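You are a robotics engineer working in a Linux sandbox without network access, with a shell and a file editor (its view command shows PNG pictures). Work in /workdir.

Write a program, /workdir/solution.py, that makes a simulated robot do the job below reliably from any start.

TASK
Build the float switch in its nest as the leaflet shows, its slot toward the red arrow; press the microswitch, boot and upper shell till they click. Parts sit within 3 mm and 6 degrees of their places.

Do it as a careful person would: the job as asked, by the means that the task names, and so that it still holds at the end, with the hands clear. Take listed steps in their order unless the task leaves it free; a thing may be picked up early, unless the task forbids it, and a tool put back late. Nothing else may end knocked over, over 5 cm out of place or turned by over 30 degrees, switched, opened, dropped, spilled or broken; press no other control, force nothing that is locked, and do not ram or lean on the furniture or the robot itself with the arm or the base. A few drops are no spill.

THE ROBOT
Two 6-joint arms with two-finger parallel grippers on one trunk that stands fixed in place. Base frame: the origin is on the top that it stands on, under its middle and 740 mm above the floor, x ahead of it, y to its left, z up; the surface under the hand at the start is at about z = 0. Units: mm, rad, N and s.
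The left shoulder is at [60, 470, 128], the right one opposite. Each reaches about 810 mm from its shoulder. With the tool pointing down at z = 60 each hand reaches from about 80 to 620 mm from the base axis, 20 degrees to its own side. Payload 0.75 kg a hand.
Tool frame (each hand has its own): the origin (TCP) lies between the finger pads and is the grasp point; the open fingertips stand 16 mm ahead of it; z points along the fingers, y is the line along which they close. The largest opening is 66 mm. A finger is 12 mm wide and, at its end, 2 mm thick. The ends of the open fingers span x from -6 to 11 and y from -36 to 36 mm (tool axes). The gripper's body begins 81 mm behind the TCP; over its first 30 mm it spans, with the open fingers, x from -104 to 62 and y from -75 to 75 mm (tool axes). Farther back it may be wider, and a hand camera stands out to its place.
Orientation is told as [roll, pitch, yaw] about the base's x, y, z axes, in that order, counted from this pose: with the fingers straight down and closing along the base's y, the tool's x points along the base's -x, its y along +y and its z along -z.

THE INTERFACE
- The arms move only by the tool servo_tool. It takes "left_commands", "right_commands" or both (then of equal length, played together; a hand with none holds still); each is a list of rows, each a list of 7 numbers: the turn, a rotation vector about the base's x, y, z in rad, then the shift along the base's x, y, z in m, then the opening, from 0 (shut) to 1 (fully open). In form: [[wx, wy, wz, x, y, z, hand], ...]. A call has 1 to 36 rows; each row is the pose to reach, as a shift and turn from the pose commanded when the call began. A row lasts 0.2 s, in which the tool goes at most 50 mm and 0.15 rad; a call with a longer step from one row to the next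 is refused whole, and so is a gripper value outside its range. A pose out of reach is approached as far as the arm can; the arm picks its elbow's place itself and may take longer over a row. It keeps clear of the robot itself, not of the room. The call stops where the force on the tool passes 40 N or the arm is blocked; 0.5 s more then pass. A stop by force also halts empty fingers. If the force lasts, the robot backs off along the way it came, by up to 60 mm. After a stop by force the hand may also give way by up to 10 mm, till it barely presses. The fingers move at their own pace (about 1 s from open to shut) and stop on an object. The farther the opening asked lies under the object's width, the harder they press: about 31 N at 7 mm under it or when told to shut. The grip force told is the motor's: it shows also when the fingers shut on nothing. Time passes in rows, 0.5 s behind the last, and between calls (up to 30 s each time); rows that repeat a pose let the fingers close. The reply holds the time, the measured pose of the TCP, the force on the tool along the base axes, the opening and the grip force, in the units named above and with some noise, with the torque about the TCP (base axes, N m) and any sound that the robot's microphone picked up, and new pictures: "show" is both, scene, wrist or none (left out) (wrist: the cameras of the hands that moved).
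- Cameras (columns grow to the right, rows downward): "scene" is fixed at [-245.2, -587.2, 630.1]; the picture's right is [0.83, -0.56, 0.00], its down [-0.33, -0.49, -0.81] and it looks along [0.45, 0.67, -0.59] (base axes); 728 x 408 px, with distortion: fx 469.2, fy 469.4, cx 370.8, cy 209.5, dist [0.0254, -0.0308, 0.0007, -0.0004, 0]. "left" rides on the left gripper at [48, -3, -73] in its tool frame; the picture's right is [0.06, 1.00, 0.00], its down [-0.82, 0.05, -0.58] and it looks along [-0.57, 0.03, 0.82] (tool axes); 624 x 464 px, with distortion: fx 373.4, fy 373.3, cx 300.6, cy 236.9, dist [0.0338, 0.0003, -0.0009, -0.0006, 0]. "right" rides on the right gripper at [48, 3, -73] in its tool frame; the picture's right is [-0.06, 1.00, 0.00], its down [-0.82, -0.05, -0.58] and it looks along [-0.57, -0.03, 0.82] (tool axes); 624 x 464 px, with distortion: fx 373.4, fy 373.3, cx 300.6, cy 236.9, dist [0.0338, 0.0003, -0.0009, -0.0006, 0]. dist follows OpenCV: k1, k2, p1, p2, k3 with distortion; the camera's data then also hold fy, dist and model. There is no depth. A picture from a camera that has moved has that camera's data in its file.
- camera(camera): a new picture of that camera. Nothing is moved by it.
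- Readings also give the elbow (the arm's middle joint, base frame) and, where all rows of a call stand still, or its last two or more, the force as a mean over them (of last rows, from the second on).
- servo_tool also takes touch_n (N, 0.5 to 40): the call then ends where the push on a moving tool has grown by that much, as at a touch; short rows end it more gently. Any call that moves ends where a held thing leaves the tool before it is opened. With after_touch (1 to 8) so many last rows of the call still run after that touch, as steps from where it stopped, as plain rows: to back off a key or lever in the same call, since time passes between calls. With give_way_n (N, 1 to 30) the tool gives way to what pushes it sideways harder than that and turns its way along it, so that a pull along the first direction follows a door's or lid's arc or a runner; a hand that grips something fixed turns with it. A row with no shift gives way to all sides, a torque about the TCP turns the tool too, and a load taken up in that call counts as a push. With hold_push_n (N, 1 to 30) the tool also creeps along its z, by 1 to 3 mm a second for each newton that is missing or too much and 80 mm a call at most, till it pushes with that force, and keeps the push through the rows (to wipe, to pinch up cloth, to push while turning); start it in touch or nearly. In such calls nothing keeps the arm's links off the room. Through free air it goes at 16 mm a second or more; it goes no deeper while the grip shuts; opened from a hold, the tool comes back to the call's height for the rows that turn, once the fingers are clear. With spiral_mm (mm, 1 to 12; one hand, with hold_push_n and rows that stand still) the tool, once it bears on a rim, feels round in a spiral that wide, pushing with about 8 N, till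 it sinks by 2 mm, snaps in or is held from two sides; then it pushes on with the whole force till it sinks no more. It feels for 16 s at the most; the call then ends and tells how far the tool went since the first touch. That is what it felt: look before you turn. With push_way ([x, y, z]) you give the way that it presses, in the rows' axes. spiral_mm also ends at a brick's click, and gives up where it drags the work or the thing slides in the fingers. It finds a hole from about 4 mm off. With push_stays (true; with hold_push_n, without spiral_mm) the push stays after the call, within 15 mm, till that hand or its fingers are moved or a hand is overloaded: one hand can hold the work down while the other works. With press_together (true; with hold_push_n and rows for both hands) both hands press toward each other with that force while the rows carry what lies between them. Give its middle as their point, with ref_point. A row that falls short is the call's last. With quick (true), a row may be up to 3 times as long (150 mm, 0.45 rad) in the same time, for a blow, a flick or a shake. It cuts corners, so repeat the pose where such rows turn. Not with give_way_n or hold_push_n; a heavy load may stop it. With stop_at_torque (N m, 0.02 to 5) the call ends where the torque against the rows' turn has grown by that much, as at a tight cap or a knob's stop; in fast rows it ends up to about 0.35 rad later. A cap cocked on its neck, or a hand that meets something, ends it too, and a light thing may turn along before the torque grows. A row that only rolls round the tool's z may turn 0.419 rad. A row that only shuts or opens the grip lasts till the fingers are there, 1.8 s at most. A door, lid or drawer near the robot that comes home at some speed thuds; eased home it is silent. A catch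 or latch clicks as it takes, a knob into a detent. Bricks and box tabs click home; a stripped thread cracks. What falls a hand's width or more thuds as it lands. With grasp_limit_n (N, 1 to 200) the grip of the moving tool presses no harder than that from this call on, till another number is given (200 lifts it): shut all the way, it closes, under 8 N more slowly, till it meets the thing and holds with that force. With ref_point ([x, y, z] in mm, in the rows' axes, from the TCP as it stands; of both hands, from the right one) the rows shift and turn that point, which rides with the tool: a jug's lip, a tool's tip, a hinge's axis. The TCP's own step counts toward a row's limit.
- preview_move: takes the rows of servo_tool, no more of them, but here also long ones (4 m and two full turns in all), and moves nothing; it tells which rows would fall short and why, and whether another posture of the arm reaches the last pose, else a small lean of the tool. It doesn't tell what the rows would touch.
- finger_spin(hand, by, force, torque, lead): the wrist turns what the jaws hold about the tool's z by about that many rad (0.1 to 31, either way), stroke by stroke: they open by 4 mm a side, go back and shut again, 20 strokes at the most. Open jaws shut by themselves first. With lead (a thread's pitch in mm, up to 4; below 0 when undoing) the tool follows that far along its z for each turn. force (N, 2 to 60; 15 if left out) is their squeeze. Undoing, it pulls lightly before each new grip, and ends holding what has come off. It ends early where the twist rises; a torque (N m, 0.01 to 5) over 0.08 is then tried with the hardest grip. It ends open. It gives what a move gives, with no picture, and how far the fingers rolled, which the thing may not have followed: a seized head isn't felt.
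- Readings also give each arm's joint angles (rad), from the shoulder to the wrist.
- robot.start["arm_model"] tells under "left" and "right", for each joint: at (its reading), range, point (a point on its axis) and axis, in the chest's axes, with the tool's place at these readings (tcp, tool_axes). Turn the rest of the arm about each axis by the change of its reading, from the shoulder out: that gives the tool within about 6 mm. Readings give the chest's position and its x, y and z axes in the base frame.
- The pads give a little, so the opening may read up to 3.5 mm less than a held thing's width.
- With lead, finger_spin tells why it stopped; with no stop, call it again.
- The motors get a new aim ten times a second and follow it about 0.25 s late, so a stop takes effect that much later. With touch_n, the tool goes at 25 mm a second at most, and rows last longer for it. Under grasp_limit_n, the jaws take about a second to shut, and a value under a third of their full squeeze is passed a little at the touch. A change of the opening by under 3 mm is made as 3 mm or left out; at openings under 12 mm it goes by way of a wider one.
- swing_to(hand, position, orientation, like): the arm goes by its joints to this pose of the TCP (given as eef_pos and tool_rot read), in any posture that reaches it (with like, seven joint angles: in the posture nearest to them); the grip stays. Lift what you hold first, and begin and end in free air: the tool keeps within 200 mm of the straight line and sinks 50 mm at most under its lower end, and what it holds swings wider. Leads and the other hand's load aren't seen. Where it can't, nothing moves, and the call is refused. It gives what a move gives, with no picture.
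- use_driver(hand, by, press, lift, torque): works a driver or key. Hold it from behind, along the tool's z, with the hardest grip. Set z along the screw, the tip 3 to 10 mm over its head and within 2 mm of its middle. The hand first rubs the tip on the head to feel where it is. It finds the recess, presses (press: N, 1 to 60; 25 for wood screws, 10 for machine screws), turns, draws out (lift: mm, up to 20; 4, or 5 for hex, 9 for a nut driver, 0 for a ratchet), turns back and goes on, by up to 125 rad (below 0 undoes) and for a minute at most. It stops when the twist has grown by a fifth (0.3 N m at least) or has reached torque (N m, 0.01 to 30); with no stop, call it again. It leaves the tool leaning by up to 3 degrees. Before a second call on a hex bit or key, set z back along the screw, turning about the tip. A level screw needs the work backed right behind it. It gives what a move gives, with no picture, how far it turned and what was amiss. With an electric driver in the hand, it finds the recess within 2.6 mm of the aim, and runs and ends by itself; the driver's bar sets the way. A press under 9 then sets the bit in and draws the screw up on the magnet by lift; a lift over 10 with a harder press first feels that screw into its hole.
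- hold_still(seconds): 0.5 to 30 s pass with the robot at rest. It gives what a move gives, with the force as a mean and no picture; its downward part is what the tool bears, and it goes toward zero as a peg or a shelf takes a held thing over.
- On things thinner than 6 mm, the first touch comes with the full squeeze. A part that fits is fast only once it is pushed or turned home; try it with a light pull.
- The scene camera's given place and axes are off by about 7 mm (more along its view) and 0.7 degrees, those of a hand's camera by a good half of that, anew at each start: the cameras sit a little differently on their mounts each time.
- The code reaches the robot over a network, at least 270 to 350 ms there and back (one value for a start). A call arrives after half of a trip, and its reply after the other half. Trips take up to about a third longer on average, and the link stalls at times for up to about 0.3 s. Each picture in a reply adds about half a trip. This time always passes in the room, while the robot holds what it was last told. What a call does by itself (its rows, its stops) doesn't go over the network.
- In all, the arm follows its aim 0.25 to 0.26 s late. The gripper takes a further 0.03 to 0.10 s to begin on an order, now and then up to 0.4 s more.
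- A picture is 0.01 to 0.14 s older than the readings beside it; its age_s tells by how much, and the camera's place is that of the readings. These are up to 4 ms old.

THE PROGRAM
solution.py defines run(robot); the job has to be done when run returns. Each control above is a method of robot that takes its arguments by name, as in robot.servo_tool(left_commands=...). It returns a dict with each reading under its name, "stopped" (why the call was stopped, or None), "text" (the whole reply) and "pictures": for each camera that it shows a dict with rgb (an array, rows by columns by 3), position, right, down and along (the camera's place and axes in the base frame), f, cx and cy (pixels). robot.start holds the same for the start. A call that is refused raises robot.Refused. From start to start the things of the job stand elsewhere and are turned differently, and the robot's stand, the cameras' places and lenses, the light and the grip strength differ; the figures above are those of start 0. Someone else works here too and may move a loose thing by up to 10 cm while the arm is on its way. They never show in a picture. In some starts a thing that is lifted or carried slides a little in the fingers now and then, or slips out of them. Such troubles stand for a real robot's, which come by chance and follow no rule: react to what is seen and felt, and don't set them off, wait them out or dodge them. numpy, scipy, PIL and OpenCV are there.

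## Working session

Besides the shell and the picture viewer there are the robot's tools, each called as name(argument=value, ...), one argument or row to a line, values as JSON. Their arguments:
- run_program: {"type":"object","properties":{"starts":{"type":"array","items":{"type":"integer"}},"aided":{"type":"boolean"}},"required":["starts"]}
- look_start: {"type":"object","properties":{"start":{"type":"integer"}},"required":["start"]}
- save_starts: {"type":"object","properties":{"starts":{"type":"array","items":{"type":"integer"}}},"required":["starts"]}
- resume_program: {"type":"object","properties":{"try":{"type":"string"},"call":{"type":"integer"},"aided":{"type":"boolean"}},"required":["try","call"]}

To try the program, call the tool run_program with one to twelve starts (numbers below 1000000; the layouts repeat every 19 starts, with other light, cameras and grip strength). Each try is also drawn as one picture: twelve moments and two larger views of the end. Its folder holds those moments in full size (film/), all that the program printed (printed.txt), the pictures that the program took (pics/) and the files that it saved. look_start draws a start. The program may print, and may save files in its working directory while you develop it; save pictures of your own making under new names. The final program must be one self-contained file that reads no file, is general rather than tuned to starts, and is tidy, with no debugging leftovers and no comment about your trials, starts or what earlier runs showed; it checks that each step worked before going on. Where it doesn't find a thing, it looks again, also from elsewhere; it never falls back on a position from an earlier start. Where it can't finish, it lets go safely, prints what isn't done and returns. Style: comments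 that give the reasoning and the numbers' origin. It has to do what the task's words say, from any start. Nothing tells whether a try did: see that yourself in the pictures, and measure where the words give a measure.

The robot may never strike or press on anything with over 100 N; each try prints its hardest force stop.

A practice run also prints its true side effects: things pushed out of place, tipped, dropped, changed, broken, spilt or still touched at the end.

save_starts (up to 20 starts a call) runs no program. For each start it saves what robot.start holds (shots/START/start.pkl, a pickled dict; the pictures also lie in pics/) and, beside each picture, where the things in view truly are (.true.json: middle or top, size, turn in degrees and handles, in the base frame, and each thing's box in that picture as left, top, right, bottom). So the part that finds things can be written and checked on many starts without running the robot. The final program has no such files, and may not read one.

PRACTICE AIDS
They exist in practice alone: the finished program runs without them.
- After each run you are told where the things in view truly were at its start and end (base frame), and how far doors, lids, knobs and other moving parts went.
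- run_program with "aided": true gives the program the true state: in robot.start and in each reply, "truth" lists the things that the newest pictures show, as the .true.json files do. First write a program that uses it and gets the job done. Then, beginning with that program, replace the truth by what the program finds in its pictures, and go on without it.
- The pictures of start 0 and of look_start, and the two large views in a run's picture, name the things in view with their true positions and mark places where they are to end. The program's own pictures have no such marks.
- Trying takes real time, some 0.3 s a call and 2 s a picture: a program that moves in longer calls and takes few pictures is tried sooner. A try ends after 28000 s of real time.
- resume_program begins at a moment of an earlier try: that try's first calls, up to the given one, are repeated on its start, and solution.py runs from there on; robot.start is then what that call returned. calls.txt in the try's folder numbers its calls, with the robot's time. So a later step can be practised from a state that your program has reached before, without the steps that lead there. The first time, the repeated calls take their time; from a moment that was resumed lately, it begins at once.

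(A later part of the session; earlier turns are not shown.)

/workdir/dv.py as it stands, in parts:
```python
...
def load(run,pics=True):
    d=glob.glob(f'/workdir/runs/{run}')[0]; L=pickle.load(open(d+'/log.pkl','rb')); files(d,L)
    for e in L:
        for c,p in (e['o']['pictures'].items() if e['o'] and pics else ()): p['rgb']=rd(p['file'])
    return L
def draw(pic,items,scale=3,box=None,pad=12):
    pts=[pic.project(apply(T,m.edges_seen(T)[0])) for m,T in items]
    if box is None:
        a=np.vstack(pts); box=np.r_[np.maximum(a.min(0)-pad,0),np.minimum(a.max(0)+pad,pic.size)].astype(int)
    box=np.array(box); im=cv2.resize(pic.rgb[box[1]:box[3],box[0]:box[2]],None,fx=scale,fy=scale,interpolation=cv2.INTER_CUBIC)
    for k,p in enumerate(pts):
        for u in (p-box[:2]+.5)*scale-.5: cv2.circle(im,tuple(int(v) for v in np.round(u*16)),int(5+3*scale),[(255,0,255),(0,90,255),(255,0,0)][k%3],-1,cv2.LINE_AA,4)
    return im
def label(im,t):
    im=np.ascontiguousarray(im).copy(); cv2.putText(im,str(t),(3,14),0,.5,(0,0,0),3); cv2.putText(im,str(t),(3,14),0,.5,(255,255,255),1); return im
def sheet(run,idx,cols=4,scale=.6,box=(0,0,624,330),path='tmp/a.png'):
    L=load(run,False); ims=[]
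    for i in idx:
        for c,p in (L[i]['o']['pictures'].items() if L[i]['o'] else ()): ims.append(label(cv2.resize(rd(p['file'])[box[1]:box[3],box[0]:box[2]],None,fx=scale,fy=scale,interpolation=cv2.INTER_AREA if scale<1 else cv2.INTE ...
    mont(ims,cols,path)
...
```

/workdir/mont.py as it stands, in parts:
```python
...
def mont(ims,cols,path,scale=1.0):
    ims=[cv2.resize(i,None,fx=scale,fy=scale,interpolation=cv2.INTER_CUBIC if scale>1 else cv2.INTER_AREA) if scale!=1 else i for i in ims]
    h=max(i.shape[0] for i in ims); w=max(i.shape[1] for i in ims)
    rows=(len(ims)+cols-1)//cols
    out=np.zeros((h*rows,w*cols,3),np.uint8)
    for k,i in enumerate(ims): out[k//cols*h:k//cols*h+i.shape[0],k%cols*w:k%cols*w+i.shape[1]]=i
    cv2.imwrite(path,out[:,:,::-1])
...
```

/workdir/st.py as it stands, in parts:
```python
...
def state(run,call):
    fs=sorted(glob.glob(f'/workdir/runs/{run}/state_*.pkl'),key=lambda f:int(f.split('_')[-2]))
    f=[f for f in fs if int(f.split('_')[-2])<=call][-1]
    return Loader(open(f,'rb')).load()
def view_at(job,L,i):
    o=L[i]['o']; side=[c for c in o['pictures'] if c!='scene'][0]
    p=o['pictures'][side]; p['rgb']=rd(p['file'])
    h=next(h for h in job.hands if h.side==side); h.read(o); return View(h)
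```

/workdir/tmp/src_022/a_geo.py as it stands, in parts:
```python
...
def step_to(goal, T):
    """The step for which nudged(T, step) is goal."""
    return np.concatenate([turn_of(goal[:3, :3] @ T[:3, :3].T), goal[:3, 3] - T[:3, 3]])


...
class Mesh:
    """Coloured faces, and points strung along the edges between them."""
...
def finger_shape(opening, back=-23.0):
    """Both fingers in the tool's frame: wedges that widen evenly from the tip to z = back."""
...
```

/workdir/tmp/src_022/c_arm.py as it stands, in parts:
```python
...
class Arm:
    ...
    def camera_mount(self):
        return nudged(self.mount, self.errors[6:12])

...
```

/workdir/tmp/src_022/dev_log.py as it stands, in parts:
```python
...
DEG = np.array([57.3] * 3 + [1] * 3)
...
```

```bash
cd /workdir && sed -n 1,300p src/e_bench.py; cat dv.py st.py
```

```text
# The trunk's and the arms' feet as x, y and radius, and points on the posts that stand on them.
FEET = [(0, 0, 50), (60, 470, 105), (60, -470, 105)]
POSTS = np.vstack([circle(radius * (1 if z < 30 or radius < 60 else 0.7), z, 40, x, y)
                   for x, y, radius in FEET for z in range(10, 200, 15)])


class Bench:
    """What stands on the table, as far as the hand cameras have shown it."""

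    SURE = 0.62    # of a part's edges, 65 % and more mostly find contrast where it truly lies, under 60 % elsewhere
    LIKELY = 0.36  # a part's merit (see candidate) is about 0.5 to 0.85 where it truly lies, up to 0.35 elsewhere
    BUSY = 0.038   # an empty nest or cage is up to 0.034 busy (see Picture.colours), the ball 0.041 to 0.085

    def __init__(self, arms):
        self.scene, self.things, self.last_seen, self.built = Scene(arms), {}, {}, [NEST]
        self.failures = []  # the moves that went wrong

    def obstacles(self, but=None):
        """Points on all that a hand must keep clear of."""
        return np.vstack([POSTS, *(apply(thing.pose, part.skin) for part, thing in self.things.items() if part is not but)])

    def neighbours(self, part, T, gap):
        """The other things whose outline, seen from above, comes within gap mm of the part at T."""
        def close(other, at):
            points = apply(inv(at) @ T, part.skin[::5]) - other.middle
            return (abs(points) < other.size / 2 + gap + 100 * abs(at[2, :3]).round()).all(1).any()
        return [other for other, thing in self.things.items() if other not in (part, LEAFLET) and close(other, thing.pose)]

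    def screens(self, view, part, T, gap=30):
        """The triangles of the things near a part at T that may hide it in a view."""
        to_camera = inv(view.camera())
        return [other.mesh.front(to_camera @ self.things[other].pose) for other in self.neighbours(part, T, gap)]

    def lies_on(self, part, T):
        """Which of the nest and the lower shell a part at T overlaps."""
        return [other for other in self.neighbours(part, T, -2) if other is NEST or other is LOWER and part is not NEST]

    def askew(self, part, T):
        """Whether a part at T may lie on or lean against something."""
        return bool(self.lies_on(part, T) or apart(T, rested(part, T), 40) > 5 and self.neighbours(part, T, 4))

    def note(self, part, T):
        """A part now lies at T: flat on the table, unless something else may bear it."""
        tilt, height = (0.1, 5) if self.askew(part, T) else (0.002, 0.1)
        self.things[part] = Thing(part, T if height > 1 else rested(part, T), (tilt, tilt, 1, 50, 50, height))

    def home(self, part):
        """Where a part belongs."""
        return self.things[NEST if part is LOWER else LOWER].pose @ part.place

    def count_as_built(self, part):
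        """Its pocket holds a part within half a millimetre, which is closer than one view tells."""
        self.things[part] = Thing(part, self.home(part), (0.002, 0.002, 0.1, 5, 5, 0.3))
        self.built += [part] * (part not in self.built)

    def lose(self, part):
        self.last_seen[part] = self.things.pop(part).pose

    def fit(self, view, part, T, loose, tilt=0.02):
        """Fit a part's edges to a view, from the pose T that may be loose mm and tilt rad off."""
        to_camera, screens = inv(view.camera()), view.screens + self.screens(view, part, T)
        doubt = turned_doubt(to_camera, [tilt, tilt, tilt + 0.03 * loose, loose + 1, loose + 1, 100 * tilt])
        fit = EdgeFit(view.picture, part.mesh, to_camera @ T, screens).settle(loose, doubt)
        if loose > 2 and fit.score > 0.3:
            # From the better pose other edges show, and those that had settled wrongly get another chance.
            return max(fit, EdgeFit(view.picture, part.mesh, fit.T, screens).settle(loose, doubt), key=lambda f: f.score)
        return fit

    def trial_fit(self, view, part, T, loose, tilt):
        """Like fit, where the part may not be there: an empty pocket has a box's edges, too. The colours tell:
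        a part's top has its own to over 50 % (the steel's sides mirror the table), the pocket to under 5 %."""
        fit = self.fit(view, part, T, loose, tilt)
        heights = apply(view.camera() @ fit.T, part.skin)[:, 2]
        pixels = view.picture.project(apply(fit.T, part.skin[heights > heights.max() - 0.3 * np.ptp(heights)]))
        own = np.max([sample(view.colours()[name], pixels[None])[0] for name in part.tones], axis=0)
        own = own[view.picture.usable(pixels)]
        fit.score *= own.sum() > 0.35 * len(own)
        return fit

    def sight(self, view, part, loose=2.0, sure=SURE):
        """Look for a known thing where it is expected; tells whether it is there."""
        thing = self.things[part]
        fit = self.fit(view, part, thing.pose, loose)
        trace('    sight', part.name, round(fit.score, 2), round(fit.share, 2), step_to(view.camera() @ fit.T, thing.pose) * DEG)
        if fit.score > sure:
            self.scene.add(view, thing, fit)
        return fit.score > sure

    def matches(self, view, part, tumbled, floor, where):
        """Where a part's colours match a view, leaving out what other things cover (but not those it may lie on)."""
        camera, mask = view.camera(), view.picture.covered.copy()
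        # Against the pale nest, only a part of a strong colour stands out.
        grounds = () if not floor else (LOWER,) if part in (WEIGHT, CAGE, SWITCH) else (LOWER, NEST)
        for other in (NEST, *ORDER, LEAFLET):
            if other is not part and other in self.things:
                shape = np.zeros_like(mask)
                view.picture.paint(shape, other.mesh, inv(camera) @ self.things[other].pose, 1)
                mask = mask & ~shape | view.picture.covered if other in grounds else mask | shape
        return search(view.picture, view.colours(), camera, part, resting_poses(part, tumbled), mask, where, floor)

    def candidate(self, view, part, where, tumbled=False, floor=0.0, tilt=0.03):
        """Of the best few matches in a view, the one of most merit, which is its colours' score times
        its edges': (merit, pose, fit) or None."""
        found, matches = [], self.matches(view, part, tumbled, floor, where)
        leans = [(0, 0)] + [(0.25, 0), (-0.25, 0), (0, 0.25), (0, -0.25)] * (tilt > 0.1)
        for score, T in matches:
            if len(found) < 3 + 3 * tumbled and score > 0.25 and all(apart(T, other, 60) > 20 for _, other, _ in found):
                starts = [T @ pose(part.middle, turn(T[:2, :3].T @ lean)) @ pose(-part.middle) for lean in leans]
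                fits = [self.trial_fit(view, part, start, 8 if part is NEST else 3, tilt) for start in starts]
                fit = max(fits, key=lambda fit: fit.score)
                # Tipped over, a part shows fewer edges, which then fit more easily: it needs a lead in its colours, too.
                usual = T[2, 2] > 0.9 or T[2, 0] < -0.9 and part is SWITCH
                found.append((score * fit.score * (1 if usual else 0.85 * score / matches[0][0]), T, fit))
        return max(found, key=lambda entry: entry[0], default=None)

    def fallen(self, view, part, where):
        """Like candidate, for a part that may lie any way up: on the table, or aslant on other things."""
        flat_down = self.candidate(view, part, where, True)
        if flat_down and flat_down[0] > 0.45 and flat_down[2].score > 0.7:
            return flat_down
        aslant = self.candidate(view, part, where, True, NEST_TOP, 0.15)
        if aslant:
            # Something must bear it, and nothing is higher than 45 mm. Being freer, this fit must also be a tenth better.
            merit, T = 0.9 * aslant[0], view.camera() @ aslant[2].T
            borne = self.askew(part, T) and -6 < apply(T, part.feet)[:, 2].min() < 45
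            if borne and not (flat_down and flat_down[0] >= merit):
                return merit, T, aslant[2]
        return flat_down

    # ------------------------------------------------------------ the leaflet and the nest

    def find_leaflet(self, views):
        """Its foot is the straight line, across the way ahead, with table before it and paper behind."""
        x, y = np.mgrid[280:620:3.0, -520:520:3.0]
        votes, counts = np.zeros((2, *x.shape)), np.zeros(x.shape)
        for view in views:
            points = apply(inv(view.camera()), np.dstack([x, y, 0 * x]))
            pixels = view.picture.project(points)
            usable = view.picture.usable(pixels) & (points[..., 2] > 20)
            votes += [sample(view.colours()[name], pixels) * usable for name in ('table', 'pale')]
            counts += usable
        table, paper = votes / np.maximum(counts, 1)
        # It stands behind the parts and faces the robot to within 30 degrees.
        at_x, at_y, yaw = np.mgrid[320:560:3.0, -260:260:10.0, -0.5:0.5:0.025].reshape(3, -1, 1)
        along, score = np.linspace(-205, 205, 30), 0
        for behind, image in ((-20, table), (-6, table), (6, paper - table), (20, paper - table)):
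            rows = (at_x + behind * np.cos(yaw) - along * np.sin(yaw) - x[0, 0]) / 3
            columns = (at_y + behind * np.sin(yaw) + along * np.cos(yaw) - y[0, 0]) / 3
            score += image[rows.clip(0, x.shape[0] - 1).astype(int), columns.clip(0, x.shape[1] - 1).astype(int)].mean(1)
        best = score.argmax(), 0
        self.things[LEAFLET] = Thing(LEAFLET, flat(at_x[best], at_y[best], 0, yaw[best]))

    def on_table(self, x, y):
        """Whether places are on the free top: before or beside the leaflet, and off the robot's feet."""
        T = inv(self.things[LEAFLET].pose)
        free = (T[0, 0] * x + T[0, 1] * y + T[0, 3] < 0) | (abs(T[1, 0] * x + T[1, 1] * y + T[1, 3]) > 225)
        return free & np.all([np.hypot(x - at_x, y - at_y) > radius for at_x, at_y, radius in FEET], axis=0)

    def sight_nest(self, view):
        """Tells whether a view shows the nest, also while the arm is so little known that it seems 90 mm off.
        Its plate and frame have parallel edges, on which a wrong fit gets up to 62 %: ask for more."""
        if not self.sight(view, NEST, 6, 0.7):
            found = self.candidate(view, NEST, self.on_table, floor=NEST_TOP, tilt=0.06)
            if not found or found[2].score < 0.7 or apart(found[1], self.things[NEST].pose, 100) > 90:
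                return False
            self.scene.add(view, self.things[NEST], found[2])
        self.scene.solve(3)
        return True

    def find_nest(self, views):
        found = [(self.candidate(view, NEST, self.on_table, floor=NEST_TOP, tilt=0.06), view) for view in views]
        found = [(*entry, view) for entry, view in found if entry and entry[2].score > 0.7]
        found.sort(key=lambda entry: -entry[0])
        # Only in a view of most of it do the arrow and the ring tell one end from the other.
        if found and found[0][0] > 0.4:
            self.note(NEST, found[0][1])
            for *_, view in found:
                self.sight_nest(view)

    # ------------------------------------------------------------ the parts

    def find_parts(self, views, parts, fallen=False):
        """Find parts, the surest first: several are grey, and one that is found hides its place from the others."""
        missing = [part for part in parts if part not in self.things and part is not BALL]
        seek = self.fallen if fallen else self.candidate
        found = [(seek(view, part, self.on_table), part, view) for view in views for part in missing]
        found = sorted(((*entry, part, view) for entry, part, view in found if entry), key=lambda entry: -entry[0])
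        for merit, T, fit, part, view in found:
            taken = self.neighbours(part, T, -2) and apart(T, rested(part, T), 40) < 5
            if part not in self.things and merit > self.LIKELY and fit.score > self.SURE and not taken:
                trace('  found', part.name, round(merit, 2), round(fit.score, 2), T[:3, 3], T[2, :3], [round(m, 2) for m, t, _, p, _ in found if p is part and apart(t, T, 30) > 25][:1], [(p.name, round(m, 2)) for m, t, _, p, _ in found if p is not part and apart(t, T, 0) < 20][:1])
                self.note(part, T)
                self.scene.add(view, self.things[part], fit)
                self.scene.solve()
                # Other views of it help to tie the two arms together.
                for _, other_T, other_fit, other, other_view in found:
                    if other is part and other_view is not view and other_fit.score > 0.66 and apart(other_T, T, 40) < 25:
                        self.scene.add(other_view, self.things[part], other_fit)
                self.scene.solve()
        if 0 < sum(part not in self.things for part in missing) < len(missing):
            self.find_parts(views, parts, fallen)
        elif BALL in parts and BALL not in self.things:
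            merit, T = max((self.ball_in(view, self.on_table) for view in views), key=lambda entry: entry[0])
            trace('  found ball', round(merit, 2), T[:3, 3])
            if merit > 0.62:  # where it truly lies, its best view gives 0.75 and more
                self.things[BALL] = Thing(BALL, T)

    def ball_on(self, view, T, half):
        """On the pale nest or cage the ball's colour tells nothing, but nothing else there is as busy.
        How busy the best place within half mm (x, y) of T is, and that place."""
        x, y = np.mgrid[-half[0] - 8:half[0] + 8.5, -half[1] - 8:half[1] + 8.5]
        points = apply(inv(view.camera()) @ T, np.dstack([x, y, 0 * x + 11]))
        pixels = view.picture.project(points)
        disc = cv2.getStructuringElement(cv2.MORPH_ELLIPSE, (17, 17)).astype(np.float32)
        busy = np.sqrt(sample(view.colours()['busy'], pixels)) * (view.picture.usable(pixels) & (points[..., 2] > 20))
        _, best, _, (column, row) = cv2.minMaxLoc(cv2.matchTemplate(busy, disc / disc.sum(), cv2.TM_CCORR))
        return best ** 2, T @ flat(row - half[0], column - half[1], 0)

    def ball_in(self, view, where):
        """The likeliest place of the ball in a view, on the table, the lower shell, the cage or the nest: (merit, pose)."""
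        found = [(0, np.eye(4))] + self.matches(view, BALL, False, 0, where)[:1]
        shell = self.things.get(LOWER)
        if shell:
            def over_shell(x, y):
                return (abs(apply(inv(shell.pose), np.stack([x, y, 0 * x], -1))[..., :2]) < LOWER.size[:2] / 2).all(-1)
            floor, skin = shell.pose[2, 3] + 8, apply(shell.pose, LOWER.skin)
            for _ in range(2):
                # Its height follows from its place, as it lies on floor, ribs or wall, and the other way round.
                on_shell = self.matches(view, BALL, False, floor, over_shell)[:1]
                for _, T in on_shell:
                    rises = 9.5 ** 2 - ((skin[:, :2] - T[:2, 3]) ** 2).sum(1)
                    floor = np.max((skin[:, 2] + np.sqrt(abs(rises)))[rises > 0], initial=10) - 9.5
            found += [(score, flat(T[0, 3], T[1, 3], floor)) for score, T in on_shell]
        if CAGE in self.built or not shell or not self.lies_on(LOWER, shell.pose):
            # The half sizes are those of the cage's and the nest's inside, less the ball's radius.
            around = (shell.pose @ BALL.place, (7, 2)) if CAGE in self.built else (self.things[NEST].pose, (46, 20))
            busy, T = self.ball_on(view, *around)
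            found.append((min(0.9, 0.55 * busy / self.BUSY), pose(T[:3, 3])))
        return max(found, key=lambda entry: entry[0] * bool(where(*entry[1][:2, 3])))

    def locate(self, view, part, loose):
        """See a loose part from near by, up to loose mm from where it was; tells whether it is seen.
        Failing that, seek it within 140 mm: someone may have moved it by 100."""
        old = self.things[part].pose

        def within(reach):
            return lambda x, y: (np.hypot(x - old[0, 3], y - old[1, 3]) < reach) & self.on_table(x, y)
        if part is BALL:
            merit, T = self.ball_in(view, within(140))
            trace('    ball', round(merit, 2), T[:3, 3] - old[:3, 3])
            if merit > 0.55:
                self.things[BALL] = Thing(BALL, pose(T[:3, 3], old[:3, :3]))
            return merit > 0.55
        tilt = 0.1 if self.askew(part, old) else 0.02
        fit = self.trial_fit(view, part, old, loose, tilt)
        if part in (LOWER, UPPER) and loose > 2:
            # The wrong way round, a shell's outline still fits, but of all its edges 7 to 20 % fewer do.
            turned = self.trial_fit(view, part, old @ HALF_TURN, loose, tilt)
            fit = turned if turned.score > fit.score + 0.04 else fit
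        trace('    locate', part.name, round(fit.score, 2), round(fit.share, 2), step_to(view.camera() @ fit.T, old) * DEG)
        sure = self.SURE if loose > 2 else 0.55
        if fit.score < (0.7 if loose > 2 else sure):
            # Where something much like it still lies, it can only have turned or tipped.
            found = self.fallen(view, part, within(40 if fit.score > 0.55 else 140))
            trace('    instead', found and (round(found[0], 2), round(found[2].score, 2), step_to(found[1], old) * DEG))
            if found and found[0] > 0.25 and apart(found[2].T, fit.T, 20) < 3:
                sure = 0.45  # its colours, sought afresh, point to the same place
            elif found and found[0] > (0.2 if found[2].score > 0.7 else self.LIKELY) and found[2].score > fit.score + 0.05:
                fit = found[2]
        if fit.score < sure:
            return False
        T = view.camera() @ fit.T
        # Earlier sightings count only as long as it hasn't stirred.
        if loose > 2 or apart(T, old, 30) > 6:
            self.note(part, T)
        self.scene.add(view, self.things[part], fit)
        return True

    def in_view(self, view, part):
        """Whether a view ought to show most of a part."""
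        T = self.things[part].pose
        return EdgeFit(view.picture, part.mesh, inv(view.camera()) @ T, self.screens(view, part, T)).share > 0.7

    def ball_off_middle(self, view):
        """How far along its cage the ball lies from the middle; None if it isn't seen in there."""
        busy, T = self.ball_on(view, self.home(BALL), (7, 1))
        fit = self.fit(view, BALL, T, 2, 0.001)
        # Its outline tells that more exactly, where nearly all of it shows.
        off = apply(inv(self.home(BALL)) @ (view.camera() @ fit.T if fit.score > 0.8 else T), BALL.middle)[0]
        trace('    ball in cage', round(busy, 3), round(fit.score, 2), round(off, 1), round((inv(self.home(BALL)) @ T)[0, 3], 1))
        return None if busy < self.BUSY else off

    def in_place(self, view, part, sure=0.4):
        """Whether a view shows a part in its place, within the 3 mm and 6 degrees that the task allows."""
        if part is BALL:
            return self.ball_off_middle(view) is not None
        fit = self.trial_fit(view, part, self.home(part), 1.5, 0.005)
        trace('    in place', part.name, round(fit.score, 2), step_to(view.camera() @ fit.T, self.home(part)) * DEG)
import sys,glob,os,pickle,time
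from mont import mont,plot
def source(*names): return ''.join(open(f'/workdir/src/{n}.py').read() for n in names)
CORE=sorted(os.path.basename(f)[:-3] for f in glob.glob('/workdir/src/[a-h]_*.py'))
exec(compile(source(*CORE,'dev_log'),'core','exec'))
def files(d,L):
    fs={c:sorted(glob.glob(f'{d}/pics/*_{c}.png'),key=lambda f:int(os.path.basename(f).split('_')[0])) for c in ('left','right','scene')}
    for i,e in enumerate(L):
        e['i']=i
        for c,p in (e['o']['pictures'].items() if e['o'] else ()): p['file']=fs[c].pop(0)
def rd(f): return np.ascontiguousarray(cv2.imread(f)[:,:,::-1])
def load(run,pics=True):
    d=glob.glob(f'/workdir/runs/{run}')[0]; L=pickle.load(open(d+'/log.pkl','rb')); files(d,L)
    for e in L:
        for c,p in (e['o']['pictures'].items() if e['o'] and pics else ()): p['rgb']=rd(p['file'])
    return L
def draw(pic,items,scale=3,box=None,pad=12):
    pts=[pic.project(apply(T,m.edges_seen(T)[0])) for m,T in items]
    if box is None:
        a=np.vstack(pts); box=np.r_[np.maximum(a.min(0)-pad,0),np.minimum(a.max(0)+pad,pic.size)].astype(int)
    box=np.array(box); im=cv2.resize(pic.rgb[box[1]:box[3],box[0]:box[2]],None,fx=scale,fy=scale,interpolation=cv2.INTER_CUBIC)
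    for k,p in enumerate(pts):
        for u in (p-box[:2]+.5)*scale-.5: cv2.circle(im,tuple(int(v) for v in np.round(u*16)),int(5+3*scale),[(255,0,255),(0,90,255),(255,0,0)][k%3],-1,cv2.LINE_AA,4)
    return im
def label(im,t):
    im=np.ascontiguousarray(im).copy(); cv2.putText(im,str(t),(3,14),0,.5,(0,0,0),3); cv2.putText(im,str(t),(3,14),0,.5,(255,255,255),1); return im
def sheet(run,idx,cols=4,scale=.6,box=(0,0,624,330),path='tmp/a.png'):
    L=load(run,False); ims=[]
    for i in idx:
        for c,p in (L[i]['o']['pictures'].items() if L[i]['o'] else ()): ims.append(label(cv2.resize(rd(p['file'])[box[1]:box[3],box[0]:box[2]],None,fx=scale,fy=scale,interpolation=cv2.INTER_AREA if scale<1 else cv2.INTER_CUBIC),f"{i}{c[0]} {L[i]['tag']}"))
    mont(ims,cols,path)
class Start:
    def __init__(s,L): s.start=L[0]['o']
# load a saved job state and make Views from logged pictures
from dv import *
class Loader(pickle.Unpickler):
    def persistent_load(s, k):
        return globals()[k[1]] if k[0] == 'class' else next(p for p in ORDER + [NEST, LEAFLET] if p.name == k[1]) if k[0] == 'part' else None
def state(run,call):
    fs=sorted(glob.glob(f'/workdir/runs/{run}/state_*.pkl'),key=lambda f:int(f.split('_')[-2]))
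    f=[f for f in fs if int(f.split('_')[-2])<=call][-1]
    return Loader(open(f,'rb')).load()
def view_at(job,L,i):
    o=L[i]['o']; side=[c for c in o['pictures'] if c!='scene'][0]
    p=o['pictures'][side]; p['rgb']=rd(p['file'])
    h=next(h for h in job.hands if h.side==side); h.read(o); return View(h)
```

```bash
cd /workdir && python - <<E
from st import *
run='024_start65'; L=load(run,False)
job=state(run,51)
for h in job.hands: print(h.side,(h.errors[:6]*1000),h.errors[6:9]*57.3,h.errors[9:12],h.errors[12:]*1000)
print([(s[0].arm.side,s[0].opening,step_to(s[2],inv(s[0].arm.mount))*DEG) for s in job.bench.scene.sightings if s[1] is None])
ims=[]
for i,e in enumerate(L[:8]):
    if i and e['o'] and e['o']['pictures']:
        for T in e.get('fits',[]): print(i,T[0],T[2])
        v=view_at(job,L,i)
        m=Mesh(finger_shape(v.opening,-10),0.7)
        ims.append(label(draw(v.picture,[(m,inv(v.arm.camera_mount()))],1.5,(0,100,624,400)),i))
mont(ims,2,'tmp/m.png')
E
```

```text
left [-20.    3.3 -14.   54.1  -3.   25.3] [ 0.4  0.4 -0.2] [2.8 2.9 0.9] [ 0.   0.5  1.4  0.8  0.7 -0. ]
right [ 20.4   1.3 -22.7 -58.3  -9.4  16. ] [ 0.1 -0.1  0.3] [11.6  2.1 -4.8] [ 0.  -0.4  4.1 35.3 20.4 -0. ]
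[('left', 30.0, array([-0.1, -0.1,  0.5, -2.7,  3.3,  0.8])), ('left', 65.9, array([-0.3, -0.1,  0.4, -2.6,  3.2,  0.6])), ('right', 30.0, array([-0.3,  0.4, -2. , -1.1,  7.7,  0. ])), ('right', 65.9, array([-0. ,  0.9, -1.8, -2.6,  7.2,  3.9]))]
```

View /workdir/tmp/m.png

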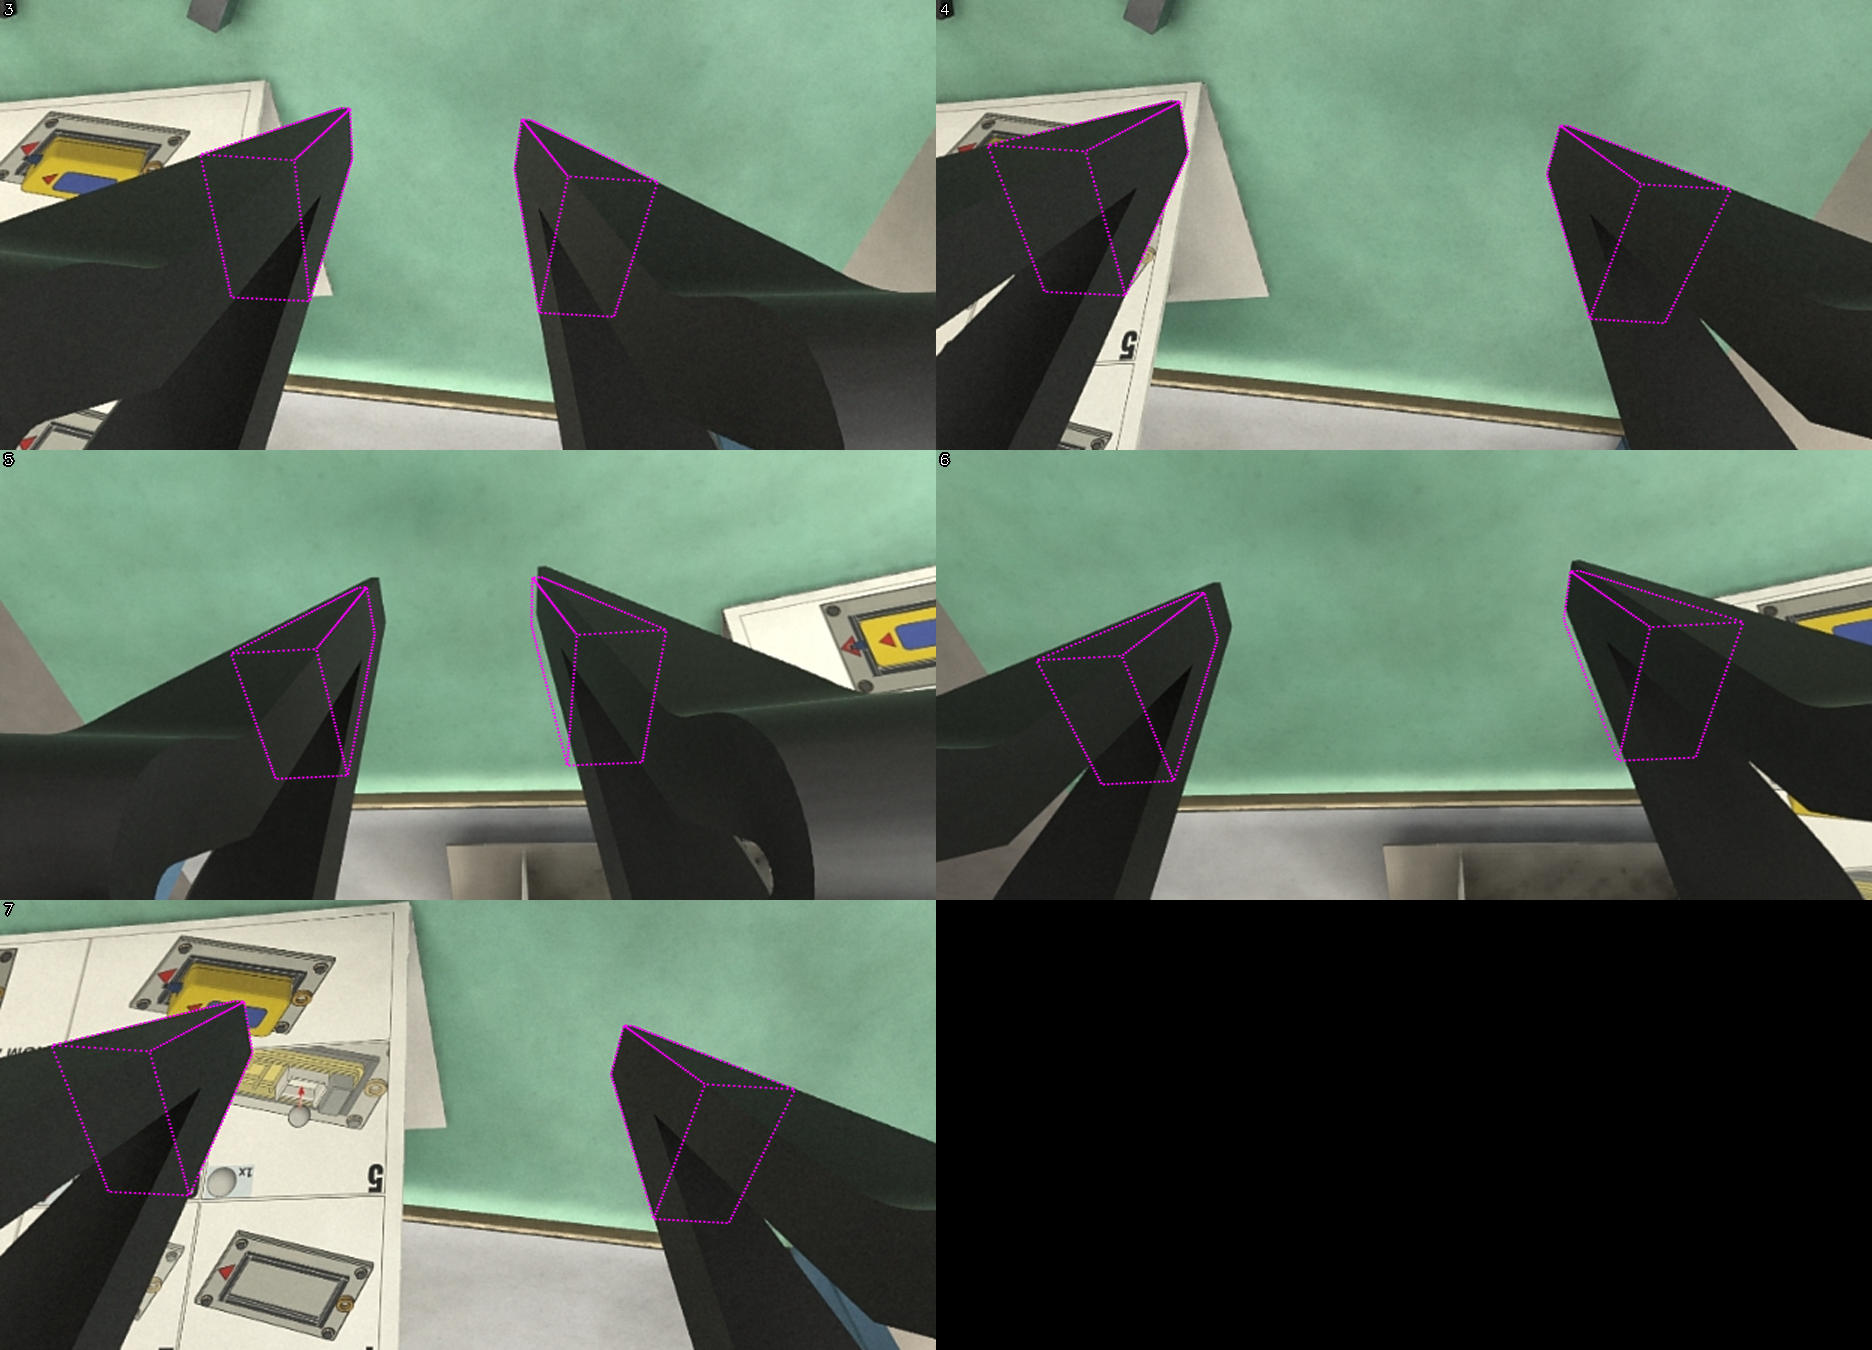

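```bash
cd /workdir && sed -n '/def verdict/,/^def /p' src/b_pic.py; python - <<E
from st import *
run='024_start65'; L=load(run,False)
job=state(run,51)
ims=[]
S=[s for s in job.bench.scene.sightings if s[1] is None]
for i,s in zip((5,6),S[2:]):
    v=view_at(job,L,i)
    m=Mesh(finger_shape(v.opening,-10),0.7)
    print(s[3]*DEG, np.sqrt(np.diag(inv(s[4].T@s[4])))*DEG)
    ims.append(label(draw(v.picture,[(m,s[2]),(m,inv(v.arm.mount))],3,(60,130,560,330)),i))
mont(ims,1,'tmp/m.png')
E
```

```text
    def verdict(self):
        """What the edges alone tell: a step from the fitted pose, and its covariance."""
        doubt = inv(self.weight + np.diag(np.repeat([0.3, 30], 3) ** -2))
        # Blur and bevels make a thing look some 0.3 mm too large or small, which reads as distance.
        size = np.ptp(self.points, axis=0).max()
        ray = np.r_[0, 0, 0, self.T[:3, 3] * 0.4 / size]
        return doubt @ self.pull, doubt + np.outer(ray, ray) + np.diag([0.3 / size] * 3 + [0.08] * 3) ** 2

    def settle(self, loose, doubt, prior=None):
        """Slide and refine from a pose that may be loose mm off; the score stays 0 if too little shows."""
        if len(self.points) > (15 if self.share > 0.15 else 50):
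            reach = int(loose * self.picture.focal[0] / self.T[2, 3])
            if reach > 1:
                self.slide(min(reach, 45))
            widths = (6, 4, 3, 2, 2, 1.5, 1, 1)[0 if loose > 6 else 1 if loose > 2.5 else 2:]
            self.refine(self.T if prior is None else prior, doubt, widths)
        return self


def rested(part, T):
[ 0.6  3.7 -0.8 -0.8 -0.  -0.2] [0.6 1.3 0.4 0.3 0.2 0.8]
[ 0.2  1.4  0.  -0.5  0.  -0.1] [0.4 0.8 0.2 0.3 0.1 0.4]
```

View /workdir/tmp/m.png

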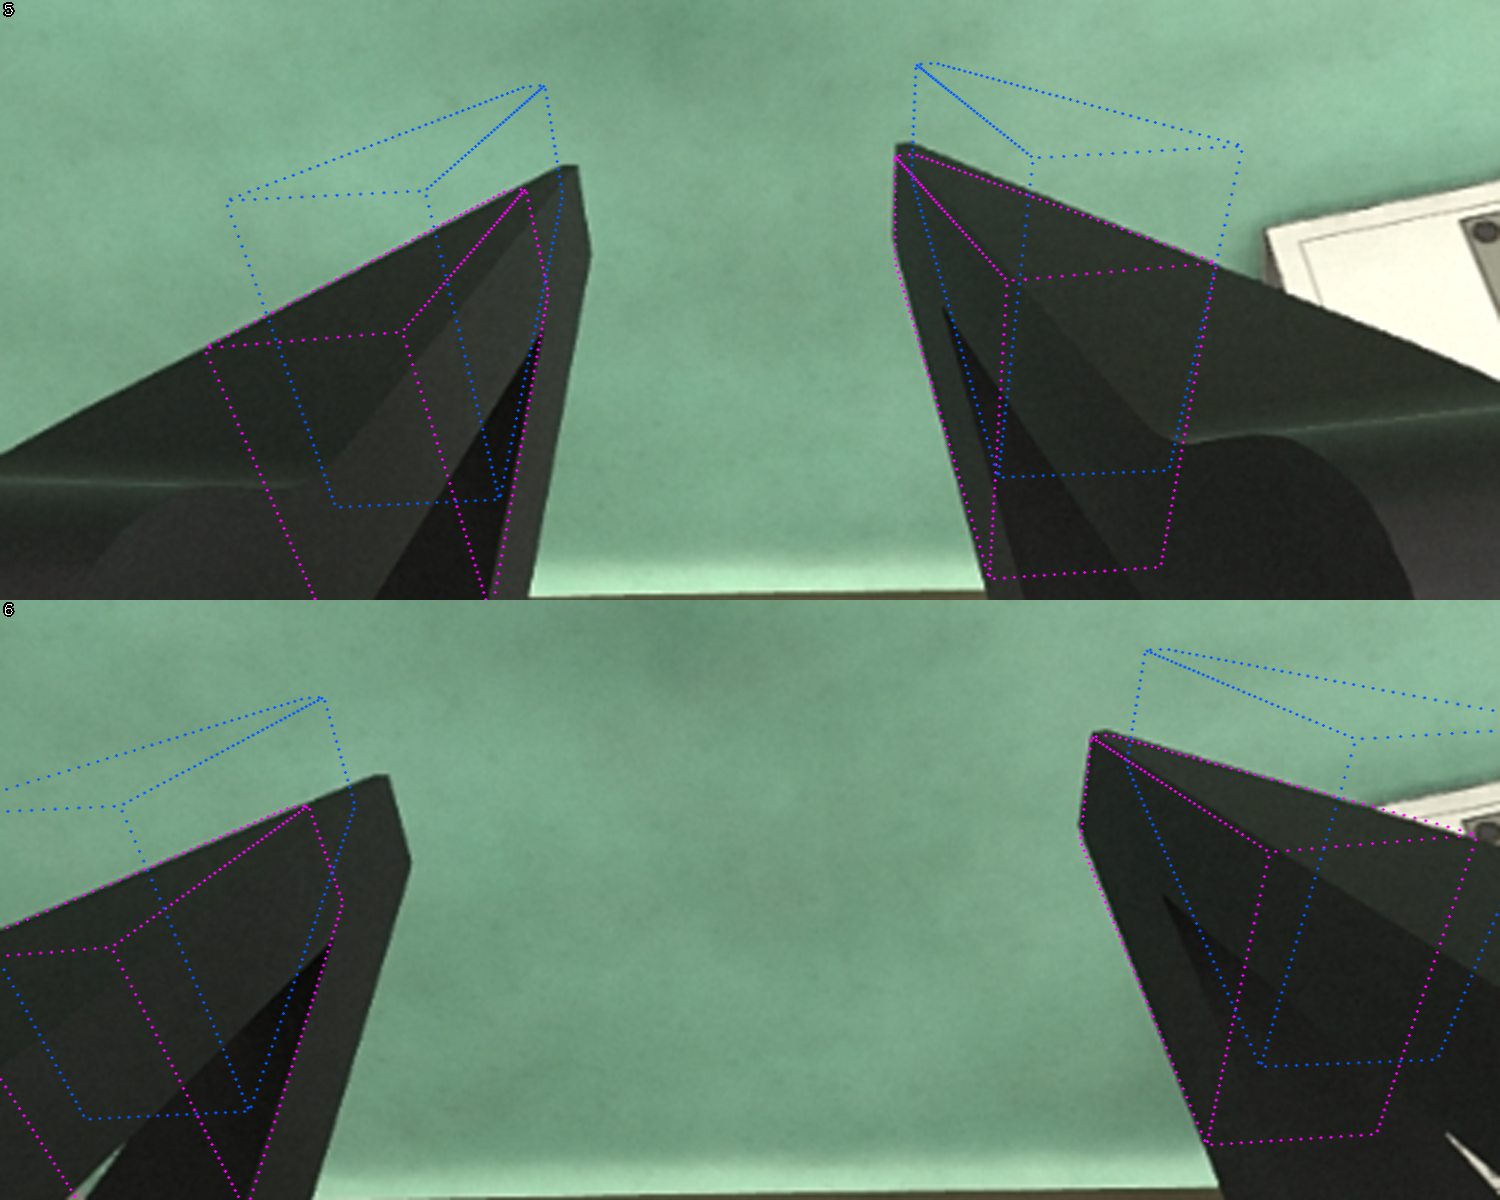

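```bash
cd /workdir && grep -n "TROUBLE\|MOVE\|in place" runs/024_start65/trace.txt | cut -c1-170 | head -50; ls shots | wc -l; du -sh shots; df -h /workdir | tail -1
```

```text
24:  38 MOVE lower shell left [330. -90.   0.] tilt 40 cost 14.6 at [ 46.6 138.2  -0. ]
37:  51 MOVE lower shell right into nest tilt 0 cost 0.9 at [334.6 -89.   -0. ]
97:  85 TROUBLE the lower shell does not go home
103:  93 MOVE lower shell right into nest tilt 0 cost 2.8 at [330.6 -59.    0. ]
145: 119 TROUBLE the lower shell does not go home
151: 127 MOVE lower shell right into nest tilt 0 cost 2.9 at [329.5 -58.4   0. ]
208: 158 TROUBLE the lower shell does not go home
214: 166 MOVE lower shell right into nest tilt 0 cost 3.9 at [331.1 -58.7   0. ]
259: 193 TROUBLE the lower shell does not go home
265: 201 MOVE lower shell right into nest tilt 0 cost 4.2 at [333.3 -59.1   0. ]
311: 223 TROUBLE the lower shell does not go home
317: 231 MOVE lower shell right into nest tilt 0 cost 4.7 at [331.  -60.2   0. ]
371: 261 TROUBLE the lower shell does not go home
377: 269 MOVE lower shell right into nest tilt 0 cost 4.8 at [330.9 -60.6   0. ]
409: 286     in place lower shell 0.83 [-0.1 -0.1 -0.  -0.1  0.3  0.1]
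410: 286 MOVE weight left [300.  -0.   0.] tilt 0 cost 7.5 at [297.9 202.8   0. ]
423: 299 MOVE weight right into nest tilt 0 cost 1.8 at [300.7  -0.9  -0. ]
469: 318     in place weight 0.0 [-0.1  0.  -0.3  1.1  1.7  0.3]
470: 318 TROUBLE the weight is not to be seen in its place
471: 320     in place weight 0.0 [0.  0.  0.  0.3 0.  0.1]
475: 321     in place weight 0.0 [ 0.   0.   0.   0.7 -0.6  0.2]
479: 322     in place weight 0.1 [-0.  -0.   0.  -1.6 -0.4  0.3]
483: 338 MOVE weight right into nest tilt 17 cost 1.9 at [213.4 -39.2  23. ]
486: 340 TROUBLE the weight is not to be seen where it was
494: 343 MOVE weight right into nest tilt 0 cost 3.8 at [ 284.7 -111.4    0. ]
536: 359     in place weight 0.48 [-0.1 -0.1 -0.1 -0.6 -1.8 -0.3]
537: 359 MOVE cage left [330. -30.   0.] tilt 12 cost 12.9 at [191.3  84.    0. ]
550: 373 MOVE cage right into nest tilt 0 cost 5.1 at [330.3 -32.1  -0. ]
612: 395     in place cage 0.44 [-0.1  0.   0.1 -0.9 -0.1 -1.5]
613: 395 MOVE ball right [300.  -30.   -0.1] tilt 30 cost 13.6 at [88.1 10.9  0. ]
626: 408 MOVE ball right into nest tilt 0 cost 1.1 at [300.6 -29.    0. ]
650: 419 MOVE microswitch left [296.8   9.5   6.1] tilt 0 cost 16.8 at [315.8  72.7   6. ]
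663: 432 MOVE microswitch right [300. -60.   0.] tilt 40 cost 16.5 at [295.8   9.5   6.1]
678: 449 MOVE microswitch right into nest tilt 0 cost 4.2 at [299.4 -59.    0. ]
732: 475 TROUBLE the microswitch does not go home
737: 483 MOVE microswitch right into nest tilt 0 cost 6.2 at [300.  -28.5   0. ]
801: 511 TROUBLE the microswitch does not go home
806: 519 MOVE microswitch right into nest tilt 0 cost 8.2 at [301.3 -28.8   0. ]
865: 546 TROUBLE the microswitch does not go home
870: 554 MOVE microswitch right into nest tilt 0 cost 9.9 at [301.2 -58.9   0. ]
944: 584 TROUBLE the microswitch does not go home
949: 592 MOVE microswitch right into nest tilt 0 cost 10.1 at [299.9 -58.3   0. ]
998: 617 TROUBLE the microswitch does not go home
1003: 625 MOVE microswitch right into nest tilt 0 cost 12.0 at [299.9 -28.4   0. ]
1072: 654 TROUBLE the microswitch does not go home
1077: 662 MOVE microswitch right into nest tilt 0 cost 12.1 at [299.2 -30.3   0. ]
1156: 693 TROUBLE the microswitch does not go home
1161: 701 MOVE microswitch right into nest tilt 0 cost 13.8 at [300.1 -59.6   0. ]
1240: 732 TROUBLE the microswitch does not go home
1245: 740 MOVE microswitch right into nest tilt 0 cost 14.1 at [300.9 -59.5   0. ]
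19
71M	shots
/dev/vda        252G  6.7G   75G   9% /
```

save_starts(
  starts=[1000,1001,1002,1003,1004,1005,1006,1007,1008,1009,1010,1011,1012,1013,1014,1015,1016,1017,1018,1019],
)

```text
shots/1000: start.pkl, pics/000_scene.true.json, pics/000_right.true.json, pics/000_left.true.json
shots/1001: start.pkl, pics/000_scene.true.json, pics/000_right.true.json, pics/000_left.true.json
shots/1002: start.pkl, pics/000_scene.true.json, pics/000_right.true.json, pics/000_left.true.json
shots/1003: start.pkl, pics/000_scene.true.json, pics/000_right.true.json, pics/000_left.true.json
shots/1004: start.pkl, pics/000_scene.true.json, pics/000_right.true.json, pics/000_left.true.json
shots/1005: start.pkl, pics/000_scene.true.json, pics/000_right.true.json, pics/000_left.true.json
shots/1006: start.pkl, pics/000_scene.true.json, pics/000_right.true.json, pics/000_left.true.json
shots/1007: start.pkl, pics/000_scene.true.json, pics/000_right.true.json, pics/000_left.true.json
shots/1008: start.pkl, pics/000_scene.true.json, pics/000_right.true.json, pics/000_left.true.json
shots/1009: start.pkl, pics/000_scene.true.json, pics/000_right.true.json, pics/000_left.true.json
shots/1010: start.pkl, pics/000_scene.true.json, pics/000_right.true.json, pics/000_left.true.json
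shots/1011: start.pkl, pics/000_scene.true.json, pics/000_right.true.json, pics/000_left.true.json
shots/1012: start.pkl, pics/000_scene.true.json, pics/000_right.true.json, pics/000_left.true.json
shots/1013: start.pkl, pics/000_scene.true.json, pics/000_right.true.json, pics/000_left.true.json
shots/1014: start.pkl, pics/000_scene.true.json, pics/000_right.true.json, pics/000_left.true.json
shots/1015: start.pkl, pics/000_scene.true.json, pics/000_right.true.json, pics/000_left.true.json
shots/1016: start.pkl, pics/000_scene.true.json, pics/000_right.true.json, pics/000_left.true.json
shots/1017: start.pkl, pics/000_scene.true.json, pics/000_right.true.json, pics/000_left.true.json
shots/1018: start.pkl, pics/000_scene.true.json, pics/000_right.true.json, pics/000_left.true.json
shots/1019: start.pkl, pics/000_scene.true.json, pics/000_right.true.json, pics/000_left.true.json
```

```bash
cd /workdir && sed -n 395,412p runs/024_start65/trace.txt | cut -c1-170; python - <<E
from dv import *
sheet('024_start65',range(282,320),cols=5,scale=.6,path='tmp/m.png')
E
```

```text
 278    hover 8 [ 0.1  0.  -0.2 -0.   1.   8.6]
 279     load 0.79 0.86 [ 0.1  0.  -0.3 -0.1  0.3  0.1] [ 0.1  0.  -0.2 -0.1  0.3  0.1] 
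 279     sight nest 0.88 0.23 [ 0.1 -0.  -0.  -0.2 -0.2 -0. ]
 279    hover 8 [ 0.2 -0.2  0.2  0.5  0.7  7.8]
 280     load 0.78 0.86 [ 0.2  0.  -0.3 -0.1  0.3  0.1] [ 0.1  0.  -0.2 -0.1  0.3  0.1] 
 280     sight nest 0.89 0.24 [ 0.1 -0.1 -0.   0.  -0.2  0.1]
 280    hover 8 [-0.3 -0.1 -0.1 -0.1 -0.9  8.2]
 281     load 0.79 0.86 [ 0.1  0.  -0.3 -0.1  0.3  0.1] [ 0.1  0.  -0.2 -0.1  0.3  0.1] 
 281     sight nest 0.88 0.23 [ 0.1 -0.   0.1 -0.1 -0.2 -0. ]
 281    hover 8 [ 0.2 -0.   0.   0.3  0.8  8.6]
 282    down [-0.2  0.1  0.1 -0.1  0.1  2. ] [-0.8 -0.2 -0.9] 
 283    press 4 [0.1 0.1 0.2 0.2 0.6 1.7] [-0.5 -1.  11.4] 
 284    relaxed [0.1 0.1 0.2 0.1 0.6 1.7] [-0.6 -2.2  8.7] 
 286     sight nest 0.93 0.43 [-0.1  0.   0.  -0.4 -0.2  0.3]
 286     in place lower shell 0.83 [-0.1 -0.1 -0.  -0.1  0.3  0.1]
 286 MOVE weight left [300.  -0.   0.] tilt 0 cost 7.5 at [297.9 202.8   0. ]
 288     locate weight 0.75 1.0 [ 0.  -0.3  0.2  0.8  0.7 -0.5]
 288    off [ -0.   -0.1  -0.    0.9   0.6 -51.1]
```

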